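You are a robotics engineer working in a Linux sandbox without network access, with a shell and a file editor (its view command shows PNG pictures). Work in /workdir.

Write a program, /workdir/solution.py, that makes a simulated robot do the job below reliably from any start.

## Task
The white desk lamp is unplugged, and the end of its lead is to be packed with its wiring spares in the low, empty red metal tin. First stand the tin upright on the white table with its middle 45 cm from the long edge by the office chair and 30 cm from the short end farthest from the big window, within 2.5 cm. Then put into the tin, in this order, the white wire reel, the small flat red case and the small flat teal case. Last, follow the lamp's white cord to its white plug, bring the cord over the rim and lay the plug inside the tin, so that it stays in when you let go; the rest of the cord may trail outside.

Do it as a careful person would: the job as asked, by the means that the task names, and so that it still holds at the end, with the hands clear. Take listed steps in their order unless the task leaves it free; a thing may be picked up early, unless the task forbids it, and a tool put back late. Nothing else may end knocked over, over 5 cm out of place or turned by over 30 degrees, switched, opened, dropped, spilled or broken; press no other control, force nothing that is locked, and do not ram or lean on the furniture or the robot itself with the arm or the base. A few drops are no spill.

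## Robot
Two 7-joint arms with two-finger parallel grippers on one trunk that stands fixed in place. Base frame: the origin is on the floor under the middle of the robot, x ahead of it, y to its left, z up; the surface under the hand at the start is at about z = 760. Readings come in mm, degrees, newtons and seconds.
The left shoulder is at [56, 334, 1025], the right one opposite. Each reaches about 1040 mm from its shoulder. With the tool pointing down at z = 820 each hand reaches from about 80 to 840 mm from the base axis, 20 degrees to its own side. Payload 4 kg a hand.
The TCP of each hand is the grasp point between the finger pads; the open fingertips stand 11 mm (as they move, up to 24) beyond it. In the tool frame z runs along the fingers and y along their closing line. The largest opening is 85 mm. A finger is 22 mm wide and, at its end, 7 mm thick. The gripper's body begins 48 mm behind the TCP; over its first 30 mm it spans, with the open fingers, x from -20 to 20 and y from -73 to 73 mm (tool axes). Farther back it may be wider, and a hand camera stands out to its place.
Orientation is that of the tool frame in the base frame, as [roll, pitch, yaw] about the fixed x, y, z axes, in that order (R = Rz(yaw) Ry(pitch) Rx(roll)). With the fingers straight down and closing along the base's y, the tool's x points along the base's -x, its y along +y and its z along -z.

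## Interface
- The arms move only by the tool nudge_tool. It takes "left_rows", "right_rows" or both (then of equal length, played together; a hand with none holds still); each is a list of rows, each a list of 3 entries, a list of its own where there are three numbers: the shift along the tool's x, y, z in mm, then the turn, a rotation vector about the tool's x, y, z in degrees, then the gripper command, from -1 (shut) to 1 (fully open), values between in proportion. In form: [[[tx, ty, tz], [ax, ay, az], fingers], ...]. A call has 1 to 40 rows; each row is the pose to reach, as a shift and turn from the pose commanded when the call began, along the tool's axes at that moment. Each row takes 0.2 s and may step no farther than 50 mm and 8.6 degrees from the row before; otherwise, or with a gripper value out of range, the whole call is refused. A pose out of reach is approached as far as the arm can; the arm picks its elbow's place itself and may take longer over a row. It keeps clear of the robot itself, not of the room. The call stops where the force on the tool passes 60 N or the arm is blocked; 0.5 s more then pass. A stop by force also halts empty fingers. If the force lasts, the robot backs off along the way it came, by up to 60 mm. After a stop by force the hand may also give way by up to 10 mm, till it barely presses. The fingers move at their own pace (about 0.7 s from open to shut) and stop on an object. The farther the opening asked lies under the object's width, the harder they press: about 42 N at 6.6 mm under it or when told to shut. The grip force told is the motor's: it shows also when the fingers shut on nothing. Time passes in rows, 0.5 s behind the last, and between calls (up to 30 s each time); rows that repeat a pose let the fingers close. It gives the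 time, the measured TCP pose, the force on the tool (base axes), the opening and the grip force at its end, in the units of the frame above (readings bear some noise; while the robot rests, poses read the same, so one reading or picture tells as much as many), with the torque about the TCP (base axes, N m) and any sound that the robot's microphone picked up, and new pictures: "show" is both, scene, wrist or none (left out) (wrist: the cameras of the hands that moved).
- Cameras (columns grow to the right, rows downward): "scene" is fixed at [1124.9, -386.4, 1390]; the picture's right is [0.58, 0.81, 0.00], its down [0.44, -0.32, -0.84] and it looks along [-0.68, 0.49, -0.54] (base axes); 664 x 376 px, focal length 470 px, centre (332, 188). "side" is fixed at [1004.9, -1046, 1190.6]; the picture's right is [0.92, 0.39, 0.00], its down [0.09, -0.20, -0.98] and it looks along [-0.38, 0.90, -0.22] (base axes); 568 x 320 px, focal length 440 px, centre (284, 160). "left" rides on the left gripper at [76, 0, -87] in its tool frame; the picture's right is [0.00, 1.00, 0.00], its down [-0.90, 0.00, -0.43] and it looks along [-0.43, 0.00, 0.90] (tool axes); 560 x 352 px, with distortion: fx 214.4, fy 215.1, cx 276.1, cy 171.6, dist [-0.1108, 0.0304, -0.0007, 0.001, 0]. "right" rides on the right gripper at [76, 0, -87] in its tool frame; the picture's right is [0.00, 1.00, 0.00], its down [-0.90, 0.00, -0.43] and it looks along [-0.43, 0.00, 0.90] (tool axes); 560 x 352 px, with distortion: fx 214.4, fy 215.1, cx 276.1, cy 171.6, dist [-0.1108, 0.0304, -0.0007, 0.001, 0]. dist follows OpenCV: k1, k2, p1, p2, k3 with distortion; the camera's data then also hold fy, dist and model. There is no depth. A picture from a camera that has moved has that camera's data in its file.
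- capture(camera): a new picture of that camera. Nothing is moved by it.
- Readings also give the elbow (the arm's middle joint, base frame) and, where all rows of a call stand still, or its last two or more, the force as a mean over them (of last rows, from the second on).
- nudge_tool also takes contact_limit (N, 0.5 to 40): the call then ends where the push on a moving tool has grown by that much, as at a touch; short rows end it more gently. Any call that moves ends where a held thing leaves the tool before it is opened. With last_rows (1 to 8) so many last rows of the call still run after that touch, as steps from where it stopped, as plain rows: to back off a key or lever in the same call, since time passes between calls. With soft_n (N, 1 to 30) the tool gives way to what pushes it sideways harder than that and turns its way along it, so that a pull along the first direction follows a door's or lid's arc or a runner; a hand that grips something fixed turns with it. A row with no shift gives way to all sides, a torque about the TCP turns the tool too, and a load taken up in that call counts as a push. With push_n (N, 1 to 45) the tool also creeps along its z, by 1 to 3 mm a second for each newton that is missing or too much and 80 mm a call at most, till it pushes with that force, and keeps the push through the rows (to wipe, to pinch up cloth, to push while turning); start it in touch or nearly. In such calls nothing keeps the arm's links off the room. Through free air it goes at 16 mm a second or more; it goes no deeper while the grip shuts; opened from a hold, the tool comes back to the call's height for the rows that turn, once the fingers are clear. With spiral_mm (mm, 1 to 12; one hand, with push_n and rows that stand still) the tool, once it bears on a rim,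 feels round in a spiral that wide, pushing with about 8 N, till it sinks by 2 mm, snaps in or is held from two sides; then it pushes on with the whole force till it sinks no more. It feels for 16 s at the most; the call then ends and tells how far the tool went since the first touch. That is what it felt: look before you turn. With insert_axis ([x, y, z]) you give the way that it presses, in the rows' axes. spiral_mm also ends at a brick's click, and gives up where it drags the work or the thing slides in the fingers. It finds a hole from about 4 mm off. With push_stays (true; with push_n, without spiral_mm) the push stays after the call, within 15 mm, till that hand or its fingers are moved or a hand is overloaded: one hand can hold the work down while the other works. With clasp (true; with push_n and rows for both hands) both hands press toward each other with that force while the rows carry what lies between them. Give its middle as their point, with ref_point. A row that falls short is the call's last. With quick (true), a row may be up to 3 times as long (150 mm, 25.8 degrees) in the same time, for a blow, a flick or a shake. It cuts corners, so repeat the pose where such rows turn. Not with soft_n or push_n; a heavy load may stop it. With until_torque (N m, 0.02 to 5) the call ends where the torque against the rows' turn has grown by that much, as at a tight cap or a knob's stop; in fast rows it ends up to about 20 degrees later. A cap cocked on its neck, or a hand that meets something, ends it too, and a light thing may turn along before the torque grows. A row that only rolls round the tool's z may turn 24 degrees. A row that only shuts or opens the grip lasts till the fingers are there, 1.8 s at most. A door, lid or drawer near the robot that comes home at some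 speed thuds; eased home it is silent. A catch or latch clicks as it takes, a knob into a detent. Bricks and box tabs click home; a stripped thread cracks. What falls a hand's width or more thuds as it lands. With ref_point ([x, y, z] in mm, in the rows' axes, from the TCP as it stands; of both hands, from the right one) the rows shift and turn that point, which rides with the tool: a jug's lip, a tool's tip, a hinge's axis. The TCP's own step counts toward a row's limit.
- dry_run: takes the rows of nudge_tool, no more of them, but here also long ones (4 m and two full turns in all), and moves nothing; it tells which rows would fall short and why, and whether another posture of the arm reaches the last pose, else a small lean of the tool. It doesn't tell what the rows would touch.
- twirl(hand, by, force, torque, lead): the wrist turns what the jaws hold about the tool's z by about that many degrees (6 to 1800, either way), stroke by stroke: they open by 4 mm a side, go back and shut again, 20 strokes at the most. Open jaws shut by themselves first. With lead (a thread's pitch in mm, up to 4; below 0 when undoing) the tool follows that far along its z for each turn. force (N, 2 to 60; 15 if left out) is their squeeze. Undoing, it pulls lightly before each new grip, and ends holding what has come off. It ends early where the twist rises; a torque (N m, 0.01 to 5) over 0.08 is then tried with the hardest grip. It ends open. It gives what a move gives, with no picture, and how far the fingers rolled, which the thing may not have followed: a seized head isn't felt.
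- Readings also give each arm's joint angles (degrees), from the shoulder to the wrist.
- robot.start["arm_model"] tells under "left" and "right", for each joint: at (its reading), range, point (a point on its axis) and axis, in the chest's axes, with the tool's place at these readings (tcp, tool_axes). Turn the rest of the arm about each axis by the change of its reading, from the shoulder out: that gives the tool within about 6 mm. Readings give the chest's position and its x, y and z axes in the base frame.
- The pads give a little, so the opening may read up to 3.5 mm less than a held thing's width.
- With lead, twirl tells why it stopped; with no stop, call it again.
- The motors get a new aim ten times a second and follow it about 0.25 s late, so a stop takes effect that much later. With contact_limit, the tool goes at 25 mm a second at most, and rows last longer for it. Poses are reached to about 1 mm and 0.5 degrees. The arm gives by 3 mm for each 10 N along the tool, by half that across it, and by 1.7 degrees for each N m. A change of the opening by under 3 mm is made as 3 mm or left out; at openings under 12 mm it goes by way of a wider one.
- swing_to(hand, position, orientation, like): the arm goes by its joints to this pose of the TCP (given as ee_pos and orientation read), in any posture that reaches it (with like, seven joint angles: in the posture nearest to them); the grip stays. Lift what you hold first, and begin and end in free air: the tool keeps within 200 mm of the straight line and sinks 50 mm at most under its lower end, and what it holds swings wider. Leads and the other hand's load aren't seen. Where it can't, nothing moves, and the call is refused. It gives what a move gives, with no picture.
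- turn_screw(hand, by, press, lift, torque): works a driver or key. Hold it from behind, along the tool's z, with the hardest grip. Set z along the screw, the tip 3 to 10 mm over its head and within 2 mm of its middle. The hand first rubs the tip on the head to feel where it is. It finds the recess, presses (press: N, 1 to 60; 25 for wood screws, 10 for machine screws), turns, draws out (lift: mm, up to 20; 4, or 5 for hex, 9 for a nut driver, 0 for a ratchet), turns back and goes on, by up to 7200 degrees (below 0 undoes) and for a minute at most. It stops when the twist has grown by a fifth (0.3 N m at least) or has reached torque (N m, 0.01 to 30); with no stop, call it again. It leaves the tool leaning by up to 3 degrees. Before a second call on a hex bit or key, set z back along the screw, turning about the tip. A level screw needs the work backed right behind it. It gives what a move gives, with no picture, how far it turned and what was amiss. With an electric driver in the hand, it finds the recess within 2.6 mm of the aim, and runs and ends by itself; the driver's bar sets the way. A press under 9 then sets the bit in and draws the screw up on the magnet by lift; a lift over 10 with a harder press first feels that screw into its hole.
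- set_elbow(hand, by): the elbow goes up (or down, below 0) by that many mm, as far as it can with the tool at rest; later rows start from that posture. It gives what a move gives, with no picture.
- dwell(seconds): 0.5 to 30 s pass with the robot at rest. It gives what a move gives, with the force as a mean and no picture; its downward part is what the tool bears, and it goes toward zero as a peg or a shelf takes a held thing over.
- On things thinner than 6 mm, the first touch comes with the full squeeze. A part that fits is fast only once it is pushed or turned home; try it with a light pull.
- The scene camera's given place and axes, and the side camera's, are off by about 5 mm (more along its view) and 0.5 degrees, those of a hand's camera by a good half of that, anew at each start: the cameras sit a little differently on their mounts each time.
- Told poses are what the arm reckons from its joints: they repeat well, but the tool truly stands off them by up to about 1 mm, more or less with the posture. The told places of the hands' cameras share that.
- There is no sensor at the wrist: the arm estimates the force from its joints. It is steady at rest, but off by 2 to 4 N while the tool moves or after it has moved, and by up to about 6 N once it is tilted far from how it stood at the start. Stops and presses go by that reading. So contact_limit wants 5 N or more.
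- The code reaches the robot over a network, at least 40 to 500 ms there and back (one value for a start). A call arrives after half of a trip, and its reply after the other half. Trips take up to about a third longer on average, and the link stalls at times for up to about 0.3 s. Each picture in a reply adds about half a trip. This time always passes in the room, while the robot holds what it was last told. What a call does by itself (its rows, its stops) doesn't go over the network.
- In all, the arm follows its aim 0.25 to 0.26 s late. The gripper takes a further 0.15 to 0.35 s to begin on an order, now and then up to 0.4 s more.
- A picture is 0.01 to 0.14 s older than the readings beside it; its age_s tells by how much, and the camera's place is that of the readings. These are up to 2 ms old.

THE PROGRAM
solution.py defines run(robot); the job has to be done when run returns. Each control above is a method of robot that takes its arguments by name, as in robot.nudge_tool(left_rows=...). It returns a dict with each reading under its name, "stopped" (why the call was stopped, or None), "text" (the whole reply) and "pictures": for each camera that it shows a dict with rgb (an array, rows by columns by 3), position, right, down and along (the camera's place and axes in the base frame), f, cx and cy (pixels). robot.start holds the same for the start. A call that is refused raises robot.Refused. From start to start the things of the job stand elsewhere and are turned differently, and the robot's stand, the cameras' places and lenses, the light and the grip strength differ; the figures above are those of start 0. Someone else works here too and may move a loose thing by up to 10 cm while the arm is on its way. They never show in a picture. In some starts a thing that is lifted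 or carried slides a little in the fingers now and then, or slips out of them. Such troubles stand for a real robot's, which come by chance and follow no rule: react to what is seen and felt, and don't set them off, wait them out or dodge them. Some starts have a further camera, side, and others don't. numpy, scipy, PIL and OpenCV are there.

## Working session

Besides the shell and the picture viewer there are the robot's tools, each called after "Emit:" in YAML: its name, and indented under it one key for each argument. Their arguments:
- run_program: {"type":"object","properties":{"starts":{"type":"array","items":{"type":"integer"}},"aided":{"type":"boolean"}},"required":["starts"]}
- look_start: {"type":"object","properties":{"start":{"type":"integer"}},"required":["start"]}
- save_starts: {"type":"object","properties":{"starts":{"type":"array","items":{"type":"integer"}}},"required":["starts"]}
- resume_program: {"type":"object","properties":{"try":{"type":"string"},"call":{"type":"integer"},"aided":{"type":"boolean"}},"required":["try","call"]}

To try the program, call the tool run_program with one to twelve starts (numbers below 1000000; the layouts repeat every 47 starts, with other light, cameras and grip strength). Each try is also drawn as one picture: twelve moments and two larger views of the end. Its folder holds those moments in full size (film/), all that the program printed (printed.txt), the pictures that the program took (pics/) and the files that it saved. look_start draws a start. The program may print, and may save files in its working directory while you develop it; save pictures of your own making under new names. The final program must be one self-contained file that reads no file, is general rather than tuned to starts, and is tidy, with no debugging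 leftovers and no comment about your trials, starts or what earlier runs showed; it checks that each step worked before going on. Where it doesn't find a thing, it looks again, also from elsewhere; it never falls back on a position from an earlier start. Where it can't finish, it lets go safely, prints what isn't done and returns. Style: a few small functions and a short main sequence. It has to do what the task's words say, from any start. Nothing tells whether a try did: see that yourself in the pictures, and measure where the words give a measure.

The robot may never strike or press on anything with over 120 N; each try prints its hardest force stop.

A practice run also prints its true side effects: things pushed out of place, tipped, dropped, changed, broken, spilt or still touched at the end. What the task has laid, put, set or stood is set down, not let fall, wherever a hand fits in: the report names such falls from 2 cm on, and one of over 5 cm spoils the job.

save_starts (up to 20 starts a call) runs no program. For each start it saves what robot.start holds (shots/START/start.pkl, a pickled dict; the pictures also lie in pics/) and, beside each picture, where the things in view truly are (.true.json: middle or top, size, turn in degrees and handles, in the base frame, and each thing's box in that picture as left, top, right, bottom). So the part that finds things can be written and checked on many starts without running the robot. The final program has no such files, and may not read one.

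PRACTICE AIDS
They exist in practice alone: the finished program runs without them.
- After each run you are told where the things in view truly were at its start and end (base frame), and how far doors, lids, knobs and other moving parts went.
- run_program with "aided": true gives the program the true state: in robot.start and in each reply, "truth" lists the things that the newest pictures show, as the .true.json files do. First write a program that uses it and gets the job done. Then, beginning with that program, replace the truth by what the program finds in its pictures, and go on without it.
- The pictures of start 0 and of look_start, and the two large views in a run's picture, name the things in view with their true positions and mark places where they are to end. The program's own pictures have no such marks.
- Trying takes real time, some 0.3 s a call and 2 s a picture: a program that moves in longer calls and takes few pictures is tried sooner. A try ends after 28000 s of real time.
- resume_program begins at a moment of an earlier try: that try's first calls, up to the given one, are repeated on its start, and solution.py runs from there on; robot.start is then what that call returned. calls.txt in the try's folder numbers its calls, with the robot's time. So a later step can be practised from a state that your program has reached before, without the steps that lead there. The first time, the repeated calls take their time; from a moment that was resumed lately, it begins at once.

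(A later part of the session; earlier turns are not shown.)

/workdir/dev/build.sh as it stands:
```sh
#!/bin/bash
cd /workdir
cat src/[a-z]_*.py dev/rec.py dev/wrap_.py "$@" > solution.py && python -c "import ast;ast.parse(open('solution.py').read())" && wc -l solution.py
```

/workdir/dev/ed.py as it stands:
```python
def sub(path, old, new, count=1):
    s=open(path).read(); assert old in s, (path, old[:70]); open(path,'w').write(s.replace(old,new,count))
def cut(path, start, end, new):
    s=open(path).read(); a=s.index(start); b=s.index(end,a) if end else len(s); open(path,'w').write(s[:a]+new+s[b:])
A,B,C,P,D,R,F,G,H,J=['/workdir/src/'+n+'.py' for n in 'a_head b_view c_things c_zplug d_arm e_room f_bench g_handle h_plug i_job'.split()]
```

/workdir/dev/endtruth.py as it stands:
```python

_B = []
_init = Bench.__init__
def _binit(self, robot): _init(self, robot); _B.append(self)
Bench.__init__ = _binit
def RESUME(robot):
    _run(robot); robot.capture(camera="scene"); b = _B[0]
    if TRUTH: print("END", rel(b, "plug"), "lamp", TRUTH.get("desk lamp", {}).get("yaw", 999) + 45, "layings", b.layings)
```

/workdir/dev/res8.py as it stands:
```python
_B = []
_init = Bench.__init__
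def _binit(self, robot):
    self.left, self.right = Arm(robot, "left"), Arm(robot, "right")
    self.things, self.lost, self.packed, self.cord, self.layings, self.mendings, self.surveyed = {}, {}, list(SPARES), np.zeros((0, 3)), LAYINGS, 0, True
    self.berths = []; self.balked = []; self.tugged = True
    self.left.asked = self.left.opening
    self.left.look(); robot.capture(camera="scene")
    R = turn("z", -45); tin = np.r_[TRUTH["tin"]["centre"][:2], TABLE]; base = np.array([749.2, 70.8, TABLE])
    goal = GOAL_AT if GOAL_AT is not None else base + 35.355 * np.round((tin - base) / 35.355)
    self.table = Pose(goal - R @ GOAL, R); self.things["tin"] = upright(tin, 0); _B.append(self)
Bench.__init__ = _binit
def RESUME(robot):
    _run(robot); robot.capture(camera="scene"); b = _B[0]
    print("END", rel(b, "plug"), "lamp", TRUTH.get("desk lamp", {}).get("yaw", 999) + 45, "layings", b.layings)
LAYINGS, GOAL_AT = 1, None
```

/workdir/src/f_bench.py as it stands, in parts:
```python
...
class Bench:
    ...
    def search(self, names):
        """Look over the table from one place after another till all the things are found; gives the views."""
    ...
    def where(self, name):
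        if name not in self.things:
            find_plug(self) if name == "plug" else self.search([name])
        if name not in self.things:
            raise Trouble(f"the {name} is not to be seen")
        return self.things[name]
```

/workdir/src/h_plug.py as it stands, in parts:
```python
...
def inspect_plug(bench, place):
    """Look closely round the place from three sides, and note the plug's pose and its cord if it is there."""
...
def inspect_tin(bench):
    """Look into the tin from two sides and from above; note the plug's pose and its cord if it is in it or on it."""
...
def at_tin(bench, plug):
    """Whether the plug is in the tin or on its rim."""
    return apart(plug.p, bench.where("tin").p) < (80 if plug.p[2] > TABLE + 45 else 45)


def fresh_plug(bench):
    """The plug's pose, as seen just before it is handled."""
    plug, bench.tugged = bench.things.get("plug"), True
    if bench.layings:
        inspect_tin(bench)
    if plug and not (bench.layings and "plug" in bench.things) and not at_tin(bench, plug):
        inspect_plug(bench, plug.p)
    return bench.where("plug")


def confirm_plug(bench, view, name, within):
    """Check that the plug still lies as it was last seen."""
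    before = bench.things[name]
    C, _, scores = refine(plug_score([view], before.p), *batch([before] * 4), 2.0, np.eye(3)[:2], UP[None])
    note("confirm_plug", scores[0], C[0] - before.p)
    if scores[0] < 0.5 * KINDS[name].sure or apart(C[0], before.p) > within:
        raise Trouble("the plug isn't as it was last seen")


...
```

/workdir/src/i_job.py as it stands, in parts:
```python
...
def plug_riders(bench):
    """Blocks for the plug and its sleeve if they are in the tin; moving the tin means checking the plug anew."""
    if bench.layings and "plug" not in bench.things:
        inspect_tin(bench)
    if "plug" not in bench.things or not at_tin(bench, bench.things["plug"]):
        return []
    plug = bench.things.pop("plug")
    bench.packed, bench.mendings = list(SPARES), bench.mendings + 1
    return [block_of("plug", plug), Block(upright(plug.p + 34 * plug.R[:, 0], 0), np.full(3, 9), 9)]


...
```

```bash
cd /workdir; cat > dev/mine7.py <<'E'
import glob,re,collections,numpy as np
out=collections.defaultdict(list)
for d in sorted(glob.glob('/workdir/runs/0[23]*')+glob.glob('/workdir/runs/04[1-5]*')):
    try: L=[l for l in open(d+'/notes.txt').read().split('\n') if ' pic ' not in l]
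    except: continue
    tin=None;t0=None;p0=None
    for i,l in enumerate(L):
        m=re.search(r"fit tin \d+ (\d+) \[(.*?)\]",l)
        if m and int(m[1])>60: tin=np.array([float(x) for x in m[2].split()])
        m=re.search(r" t ([\d.]+) \[(.*?)\]",l)
        if m:
            t=float(m[1]); p=np.array([float(x) for x in m[2].split(',')])
            if 'take>grip' in l: t0=t;p0=p
        m=re.search(r"TROUBLE the (.*) left the fingers",l)
        if m and tin is not None: out[m[1]].append((round(t-t0),round(np.linalg.norm(p[:2]-tin)),round(p[2]-760)))
for k,v in out.items(): print(k,sorted(v,key=lambda x:x[1]))
E
python dev/mine7.py
```

```text
reel [(5, 110, 121), (4, 116, 172), (5, 118, 171), (5, 158, 149), (4, 160, 114), (3, 218, 122), (1, 249, 64), (4, 250, 111), (2, 289, 71)]
teal case [(4, 160, 145), (3, 225, 55), (3, 227, 94), (4, 262, 52), (4, 268, 53), (4, 268, 53), (4, 271, 53), (2, 305, 55)]
plug [(2, 15, 136), (2, 30, 122), (2, 141, 94), (3, 155, 94), (2, 162, 96), (4, 173, 139), (2, 193, 81), (2, 209, 107), (11, 211, 90), (4, 219, 125), (2, 272, 100)]
red case [(3, 135, 101), (3, 200, 108), (4, 215, 141), (5, 239, 53), (3, 272, 118)]
tin [(2, 49, 89), (3, 68, 85), (3, 198, 84), (3, 210, 83), (5, 310, 85)]
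```

```bash
cd /workdir/dev; python - <<'E'
from ed import *
cut(H,'def fresh_plug(bench):','def confirm_plug','''def fresh_plug(bench):
    """The plug's pose, as seen just before it is handled; once it has been carried to the tin, that is checked too."""
    plug, bench.tugged = bench.things.get("plug"), True
    if bench.berths:
        inspect_tin(bench)
        if "plug" in bench.things:
            return bench.things["plug"]
    if plug and not at_tin(bench, plug):
        inspect_plug(bench, plug.p)
    return bench.where("plug")


''')
sub(J,'''    if bench.layings and "plug" not in bench.things:
        inspect_tin(bench)''','''    if bench.berths and "plug" not in bench.things:
        inspect_tin(bench)''')
E
sed -i 's/self.berths = \[\]; self.balked/self.berths = [upright((0, 0, 0), 0)] * LAYINGS; self.balked/' res8.py; bash build.sh dev/endtruth.py; cp -r ../src bak/src_052
```

```text
1614 solution.py
```

Emit:
run_program:
  starts: [705,706,708,717,718,719,725,727,732,735,736,740]
  aided: true

```text
start 705: the program ran to its end; ended at 320 s after 173 calls; force stops 0; side effects: none; picture: runs/052_start705/film.png
truly, at the start (base frame, mm): scrap tin middle [631.0, 145.0, 790.0], turned 52.0 degrees; wire reel middle [684.0, 42.0, 770.0], turned -140.0 degrees; clip case middle [596.0, -146.0, 767.0], turned -53.0 degrees; washer case middle [544.0, -191.0, 767.0], turned 102.0 degrees; desk lamp plug middle [845.0, 105.0, 780.0], turned 176.0 degrees; thread spool middle [714.0, -318.0, 782.0], turned -45.0 degrees
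truly, at the end (base frame, mm): scrap tin middle [746.0, 142.0, 790.0], turned 50.0 degrees; wire reel middle [755.0, 132.0, 774.0], turned 168.0 degrees; clip case middle [754.0, 132.0, 791.0], turned -141.0 degrees; washer case middle [756.0, 130.0, 805.0], turned 42.0 degrees; desk lamp plug middle [734.0, 160.0, 809.0], turned 132.0 degrees
truly, parts that move: desk lamp head turns from 0 (shut) to 70 (open) degrees: -0 at the start, -0 to -0 on the way, -0 at the end; desk lamp switch slides from 0 (shut) to 16 (open) mm: 0 at the start, 0 to 0 on the way, 0 at the end; stapler arm turns from 0 (shut) to 9 (open) degrees: -0 at the start, -0 to -0 on the way, -0 at the end
Trouble in putting the teal case into the tin: the teal case isn't as it was last seen.
The tin stands at its place, packed.
END plug [-22, 2, 49] t14 lamp 0.0 layings 1

start 706: the program ran to its end; ended at 362 s after 171 calls; force stops 0; side effects: none; picture: runs/052_start706/film.png
truly, at the start (base frame, mm): scrap tin middle [674.0, 117.0, 790.0], turned 96.0 degrees; art table top top [1082.0, -474.0, 760.0], turned -45.0 degrees; wire reel middle [626.0, -43.0, 770.0], turned -98.0 degrees; clip case middle [480.0, 108.0, 767.0], turned 62.0 degrees; washer case middle [624.0, -284.0, 767.0], turned -58.0 degrees; desk lamp plug middle [1027.0, 380.0, 780.0], turned -155.0 degrees
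truly, at the end (base frame, mm): scrap tin middle [751.0, 74.0, 790.0], turned 100.0 degrees; art table top top [1082.0, -474.0, 760.0], turned -45.0 degrees; wire reel middle [758.0, 63.0, 774.0], turned -119.0 degrees; clip case middle [759.0, 64.0, 791.0], turned 39.0 degrees; washer case middle [761.0, 63.0, 805.0], turned -140.0 degrees; desk lamp plug middle [746.0, 91.0, 814.0], turned 71.0 degrees
truly, parts that move: desk lamp head turns from 0 (shut) to 70 (open) degrees: -0 at the start, -0 to -0 on the way, -0 at the end; desk lamp switch slides from 0 (shut) to 16 (open) mm: 0 at the start, 0 to 0 on the way, 0 at the end
The tin stands at its place, packed.
END plug [-17, 5, 54] t12 lamp 0.0 layings 1

start 708: the program ran to its end; ended at 460 s after 237 calls; force stops 0; side effects: none; picture: runs/052_start708/film.png
truly, at the start (base frame, mm): scrap tin middle [441.0, 112.0, 790.0], turned -40.0 degrees; wire reel middle [443.0, -111.0, 770.0], turned -12.0 degrees; clip case middle [375.0, -18.0, 767.0], turned 164.0 degrees; washer case middle [580.0, -28.0, 767.0], turned 122.0 degrees; desk lamp plug middle [1018.0, 499.0, 778.0], turned -80.0 degrees
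truly, at the end (base frame, mm): scrap tin middle [792.0, 110.0, 790.0], turned -29.0 degrees; wire reel middle [799.0, 98.0, 774.0], turned -32.0 degrees; clip case middle [799.0, 99.0, 791.0], turned -146.0 degrees; washer case middle [802.0, 96.0, 808.0], turned 34.0 degrees; desk lamp plug middle [774.0, 122.0, 813.0], turned -56.0 degrees
truly, parts that move: desk lamp head turns from 0 (shut) to 70 (open) degrees: -0 at the start, -0 to -0 on the way, -0 at the end; desk lamp switch slides from 0 (shut) to 16 (open) mm: 0 at the start, 0 to 0 on the way, 0 at the end; stapler arm turns from 0 (shut) to 9 (open) degrees: -0 at the start, -0 to -0 on the way, -0 at the end
Trouble in laying the plug into the tin: the plug left the fingers.
Trouble in standing the tin at its place: the tin left the fingers.
The tin stands at its place, packed.
END plug [-20, -7, 53] t71 lamp 2.0 layings 1

start 717: the program ran to its end; ended at 473 s after 263 calls; force stops 0; side effects: none; picture: runs/052_start717/film.png
truly, at the start (base frame, mm): scrap tin middle [721.0, -78.0, 790.0], turned -24.0 degrees; wire reel middle [529.0, -188.0, 770.0], turned -110.0 degrees; clip case middle [508.0, -48.0, 767.0], turned -7.0 degrees; washer case middle [828.0, -231.0, 767.0], turned -126.0 degrees; desk lamp plug middle [1004.0, 420.0, 781.0], turned -98.0 degrees
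truly, at the end (base frame, mm): scrap tin middle [793.0, 23.0, 790.0], turned 0.0 degrees; wire reel middle [803.0, 13.0, 774.0], turned -120.0 degrees; clip case middle [801.0, 13.0, 791.0], turned 40.0 degrees; washer case middle [801.0, 9.0, 805.0], turned -152.0 degrees; desk lamp plug middle [773.0, 33.0, 824.0], turned -52.0 degrees
truly, parts that move: desk lamp head turns from 0 (shut) to 70 (open) degrees: -0 at the start, -0 to -0 on the way, -0 at the end; desk lamp switch slides from 0 (shut) to 16 (open) mm: 0 at the start, 0 to 0 on the way, 0 at the end
Trouble in putting the teal case into the tin: the teal case isn't as it was last seen.
Trouble in laying the plug into the tin: the plug doesn't lie down in the tin.
Trouble in laying the plug into the tin: the plug doesn't lie down in the tin.
The tin stands at its place, packed.
END plug [-19, -11, 64] t92 lamp 0.0 layings 3

start 718: the program ran to its end; ended at 574 s after 314 calls; force stops 0; side effects: none; picture: runs/052_start718/film.png
truly, at the start (base frame, mm): scrap tin middle [755.0, 47.0, 790.0], turned -89.0 degrees; art table top top [1117.0, -438.0, 760.0], turned -45.0 degrees; wire reel middle [534.0, -231.0, 770.0], turned -60.0 degrees; clip case middle [530.0, -2.0, 767.0], turned 169.0 degrees; washer case middle [805.0, -213.0, 767.0], turned 57.0 degrees; desk lamp plug middle [1004.0, 492.0, 781.0], turned -111.0 degrees
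truly, at the end (base frame, mm): scrap tin middle [779.0, 108.0, 790.0], turned -96.0 degrees; art table top top [1117.0, -438.0, 760.0], turned -45.0 degrees; wire reel middle [785.0, 96.0, 774.0], turned -101.0 degrees; clip case middle [784.0, 98.0, 791.0], turned -148.0 degrees; washer case middle [785.0, 93.0, 805.0], turned 26.0 degrees; desk lamp plug middle [776.0, 128.0, 818.0], turned 101.0 degrees
truly, parts that move: desk lamp head turns from 0 (shut) to 70 (open) degrees: -0 at the start, -0 to -0 on the way, -0 at the end; desk lamp switch slides from 0 (shut) to 16 (open) mm: 0 at the start, 0 to 0 on the way, 0 at the end
Trouble in putting the reel into the tin: the reel isn't as it was last seen.
Trouble in putting the reel into the tin: the reel left the fingers.
Trouble in putting the reel into the tin: the reel isn't as it was last seen.
Trouble in putting the reel into the tin: the reel left the fingers.
Trouble in laying the plug into the tin: the grip on the plug is 27 mm wide.
Trouble in laying the plug into the tin: the plug doesn't lie down in the tin.
The tin stands at its place, packed.
END plug [-18, 10, 58] t49 lamp 30.0 layings 2

start 719: the program ran to its end; ended at 521 s after 269 calls; force stops 0; side effects: none; picture: runs/052_start719/film.png
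truly, at the start (base frame, mm): scrap tin middle [767.0, -34.0, 790.0], turned -53.0 degrees; art table top top [1082.0, -473.0, 760.0], turned -45.0 degrees; wire reel middle [560.0, 31.0, 770.0], turned -105.0 degrees; clip case middle [619.0, -85.0, 767.0], turned 85.0 degrees; washer case middle [680.0, -285.0, 767.0], turned 31.0 degrees; desk lamp plug middle [982.0, 460.0, 776.0], turned -67.0 degrees; thread spool middle [714.0, -389.0, 782.0], turned -45.0 degrees
truly, at the end (base frame, mm): scrap tin middle [752.0, 71.0, 790.0], turned -38.0 degrees; wire reel middle [757.0, 58.0, 774.0], turned -127.0 degrees; clip case middle [760.0, 60.0, 791.0], turned 39.0 degrees; washer case middle [738.0, 87.0, 783.0], turned 42.0 degrees; desk lamp plug middle [755.0, 85.0, 817.0], turned -25.0 degrees
truly, parts that move: desk lamp head turns from 0 (shut) to 70 (open) degrees: -0 at the start, -0 to -0 on the way, -0 at the end; desk lamp switch slides from 0 (shut) to 16 (open) mm: 0 at the start, 0 to 0 on the way, 0 at the end; stapler arm turns from 0 (shut) to 9 (open) degrees: -0 at the start, -0 to -0 on the way, -0 at the end
Trouble in putting the teal case into the tin: the teal case isn't as it was last seen.
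Trouble in laying the plug into the tin: the plug doesn't lie down in the tin.
Trouble in laying the plug into the tin: the plug doesn't lie down in the tin.
The tin stands at its place, packed.
END plug [-10, 10, 57] t41 lamp 9.0 layings 3

start 725: the program ran to its end; ended at 527 s after 302 calls; force stops 0; side effects: none; picture: runs/052_start725/film.png
truly, at the start (base frame, mm): scrap tin middle [547.0, 182.0, 790.0], turned -79.0 degrees; wire reel middle [543.0, -165.0, 770.0], turned 0.0 degrees; clip case middle [359.0, 41.0, 767.0], turned 42.0 degrees; washer case middle [882.0, -150.0, 767.0], turned -26.0 degrees; desk lamp plug middle [1005.0, 493.0, 781.0], turned 170.0 degrees
truly, at the end (base frame, mm): scrap tin middle [787.0, 106.0, 790.0], turned -79.0 degrees; wire reel middle [793.0, 95.0, 774.0], turned -5.0 degrees; clip case middle [794.0, 95.0, 791.0], turned 33.0 degrees; washer case middle [794.0, 91.0, 805.0], turned 25.0 degrees; desk lamp plug middle [777.0, 130.0, 813.0], turned -152.0 degrees
truly, parts that move: desk lamp head turns from 0 (shut) to 70 (open) degrees: -0 at the start, -0 to -0 on the way, -0 at the end; desk lamp switch slides from 0 (shut) to 16 (open) mm: 0 at the start, 0 to 0 on the way, -0 at the end; stapler arm turns from 0 (shut) to 9 (open) degrees: -0 at the start, -0 to -0 on the way, -0 at the end
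Trouble in putting the reel into the tin: the reel isn't as it was last seen.
Trouble in putting the reel into the tin: the reel left the fingers.
Trouble in laying the plug into the tin: the grip on the plug is 0 mm wide.
Trouble in laying the plug into the tin: the grip on the plug is 0 mm wide.
Trouble in laying the plug into the tin: the plug doesn't lie down in the tin.
The tin stands at its place, packed.
END plug [-25, 7, 53] t118 lamp 0.0 layings 2

start 727: the program ran to its end; ended at 359 s after 162 calls; force stops 0; side effects: none; picture: runs/052_start727/film.png
truly, at the start (base frame, mm): scrap tin middle [588.0, -90.0, 790.0], turned 48.0 degrees; art table top top [1153.0, -403.0, 760.0], turned -45.0 degrees; wire reel middle [481.0, 101.0, 770.0], turned -30.0 degrees; clip case middle [555.0, 216.0, 767.0], turned -164.0 degrees; washer case middle [743.0, -201.0, 767.0], turned -109.0 degrees; desk lamp plug middle [901.0, 82.0, 780.0], turned -127.0 degrees
truly, at the end (base frame, mm): scrap tin middle [814.0, 139.0, 790.0], turned 62.0 degrees; wire reel middle [820.0, 126.0, 774.0], turned -22.0 degrees; clip case middle [819.0, 127.0, 791.0], turned -157.0 degrees; washer case middle [821.0, 125.0, 805.0], turned -155.0 degrees; desk lamp plug middle [810.0, 157.0, 810.0], turned -164.0 degrees
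truly, parts that move: desk lamp head turns from 0 (shut) to 70 (open) degrees: -0 at the start, -0 to -0 on the way, -0 at the end; desk lamp switch slides from 0 (shut) to 16 (open) mm: 0 at the start, 0 to 0 on the way, 0 at the end
The tin stands at its place, packed.
END plug [-16, 9, 50] t16 lamp 1.0 layings 1

start 732: the program ran to its end; ended at 363 s after 193 calls; force stops 0; side effects: none; picture: runs/052_start732/film.png
truly, at the start (base frame, mm): scrap tin middle [538.0, 76.0, 790.0], turned 180.0 degrees; art table top top [1082.0, -403.0, 760.0], turned -45.0 degrees; wire reel middle [593.0, -261.0, 770.0], turned -9.0 degrees; clip case middle [675.0, -12.0, 767.0], turned -164.0 degrees; washer case middle [832.0, -151.0, 767.0], turned -143.0 degrees; desk lamp plug middle [889.0, 147.0, 779.0], turned -136.0 degrees; thread spool middle [714.0, -318.0, 782.0], turned -45.0 degrees
truly, at the end (base frame, mm): scrap tin middle [752.0, 146.0, 790.0], turned -152.0 degrees; wire reel middle [763.0, 138.0, 774.0], turned -54.0 degrees; clip case middle [762.0, 137.0, 791.0], turned -126.0 degrees; washer case middle [766.0, 138.0, 805.0], turned -122.0 degrees; desk lamp plug middle [732.0, 159.0, 812.0], turned 150.0 degrees
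truly, parts that move: desk lamp head turns from 0 (shut) to 70 (open) degrees: -0 at the start, -0 to -0 on the way, -0 at the end; desk lamp switch slides from 0 (shut) to 16 (open) mm: 0 at the start, 0 to 0 on the way, 0 at the end; stapler arm turns from 0 (shut) to 9 (open) degrees: -0 at the start, -0 to -0 on the way, -0 at the end
Trouble in putting the reel into the tin: the reel left the fingers.
The tin stands at its place, packed.
END plug [-23, -7, 52] t25 lamp 0.0 layings 1

start 735: the program ran to its end; ended at 411 s after 195 calls; force stops 0; side effects: none; picture: runs/052_start735/film.png
truly, at the start (base frame, mm): scrap tin middle [649.0, -5.0, 790.0], turned 105.0 degrees; art table top top [1117.0, -438.0, 760.0], turned -45.0 degrees; wire reel middle [657.0, -350.0, 770.0], turned 149.0 degrees; clip case middle [423.0, 34.0, 767.0], turned -28.0 degrees; washer case middle [835.0, -99.0, 767.0], turned -19.0 degrees; desk lamp plug middle [1017.0, 498.0, 779.0], turned -85.0 degrees
truly, at the end (base frame, mm): scrap tin middle [781.0, 104.0, 790.0], turned 120.0 degrees; wire reel middle [789.0, 93.0, 774.0], turned 68.0 degrees; clip case middle [789.0, 94.0, 791.0], turned 36.0 degrees; washer case middle [791.0, 92.0, 805.0], turned 38.0 degrees; desk lamp plug middle [773.0, 115.0, 818.0], turned -20.0 degrees
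truly, parts that move: desk lamp head turns from 0 (shut) to 70 (open) degrees: -0 at the start, -0 to -0 on the way, -0 at the end; desk lamp switch slides from 0 (shut) to 16 (open) mm: 0 at the start, 0 to 0 on the way, 0 at the end; stapler arm turns from 0 (shut) to 9 (open) degrees: -0 at the start, -0 to -0 on the way, -0 at the end
Trouble in laying the plug into the tin: the fingers met something at the plug.
The tin stands at its place, packed.
END plug [-14, 0, 58] t58 lamp 14.0 layings 1

start 736: the program ran to its end; ended at 623 s after 273 calls; force stops 0; side effects: none; picture: runs/052_start736/film.png
truly, at the start (base frame, mm): scrap tin middle [742.0, 336.0, 790.0], turned 89.0 degrees; art table top top [1153.0, -403.0, 760.0], turned -45.0 degrees; wire reel middle [747.0, -272.0, 770.0], turned -145.0 degrees; clip case middle [702.0, -112.0, 767.0], turned -7.0 degrees; washer case middle [815.0, -121.0, 767.0], turned -91.0 degrees; desk lamp plug middle [962.0, 111.0, 779.0], turned 24.0 degrees; thread spool middle [785.0, -318.0, 782.0], turned -45.0 degrees
truly, at the end (base frame, mm): scrap tin middle [817.0, 139.0, 790.0], turned 72.0 degrees; art table top top [1153.0, -403.0, 760.0], turned -45.0 degrees; wire reel middle [824.0, 128.0, 774.0], turned 142.0 degrees; clip case middle [825.0, 129.0, 791.0], turned 42.0 degrees; washer case middle [828.0, 129.0, 805.0], turned -138.0 degrees; desk lamp plug middle [815.0, 161.0, 817.0], turned 96.0 degrees
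truly, parts that move: desk lamp head turns from 0 (shut) to 70 (open) degrees: -0 at the start, -0 to -0 on the way, -0 at the end; desk lamp switch slides from 0 (shut) to 16 (open) mm: 0 at the start, 0 to 0 on the way, -0 at the end; stapler arm turns from 0 (shut) to 9 (open) degrees: -0 at the start, -0 to -0 on the way, -0 at the end
Trouble in laying the plug into the tin: the plug doesn't lie down in the tin.
Trouble in laying the plug into the tin: the grip on the plug is 0 mm wide.
The tin stands at its place, packed.
END plug [-18, 13, 57] t13 lamp 15.0 layings 2

start 740: the program ran to its end; ended at 353 s after 200 calls; force stops 0; side effects: none; picture: runs/052_start740/film.png
truly, at the start (base frame, mm): scrap tin middle [662.0, -82.0, 790.0], turned -9.0 degrees; art table top top [1082.0, -474.0, 760.0], turned -45.0 degrees; wire reel middle [636.0, -373.0, 770.0], turned -33.0 degrees; clip case middle [567.0, -170.0, 767.0], turned 173.0 degrees; washer case middle [735.0, -269.0, 767.0], turned -90.0 degrees; desk lamp plug middle [975.0, 457.0, 781.0], turned 105.0 degrees
truly, at the end (base frame, mm): scrap tin middle [745.0, 70.0, 790.0], turned 6.0 degrees; art table top top [1082.0, -474.0, 760.0], turned -45.0 degrees; wire reel middle [754.0, 59.0, 774.0], turned -122.0 degrees; clip case middle [753.0, 60.0, 791.0], turned -146.0 degrees; washer case middle [755.0, 57.0, 805.0], turned -145.0 degrees; desk lamp plug middle [742.0, 95.0, 816.0], turned 128.0 degrees
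truly, parts that move: desk lamp head turns from 0 (shut) to 70 (open) degrees: -0 at the start, -0 to -0 on the way, -0 at the end; desk lamp switch slides from 0 (shut) to 16 (open) mm: 0 at the start, 0 to 0 on the way, 0 at the end
Trouble in putting the teal case into the tin: the teal case isn't as it was last seen.
The tin stands at its place, packed.
END plug [-22, 11, 56] t32 lamp 0.0 layings 1
```

```bash
cd /workdir; bash dev/final.sh; wc -l solution.py; awk 'length>120' solution.py | wc -l; grep -n -i -E "note\(|# DEV|truth|start [0-9]|run [0-9]|trial" solution.py | head; cat dev/final.sh; ls
```

```text
1521 solution.py
1521 solution.py
0
#!/bin/bash
cd /workdir
cat src/[a-z]_*.py | grep -vE '^\s*note\(|# DEV$' > solution.py && python -c "import ast;ast.parse(open('solution.py').read())" && wc -l solution.py
dev
pics
runs
shots
solution.py
src
start0
tmp
```

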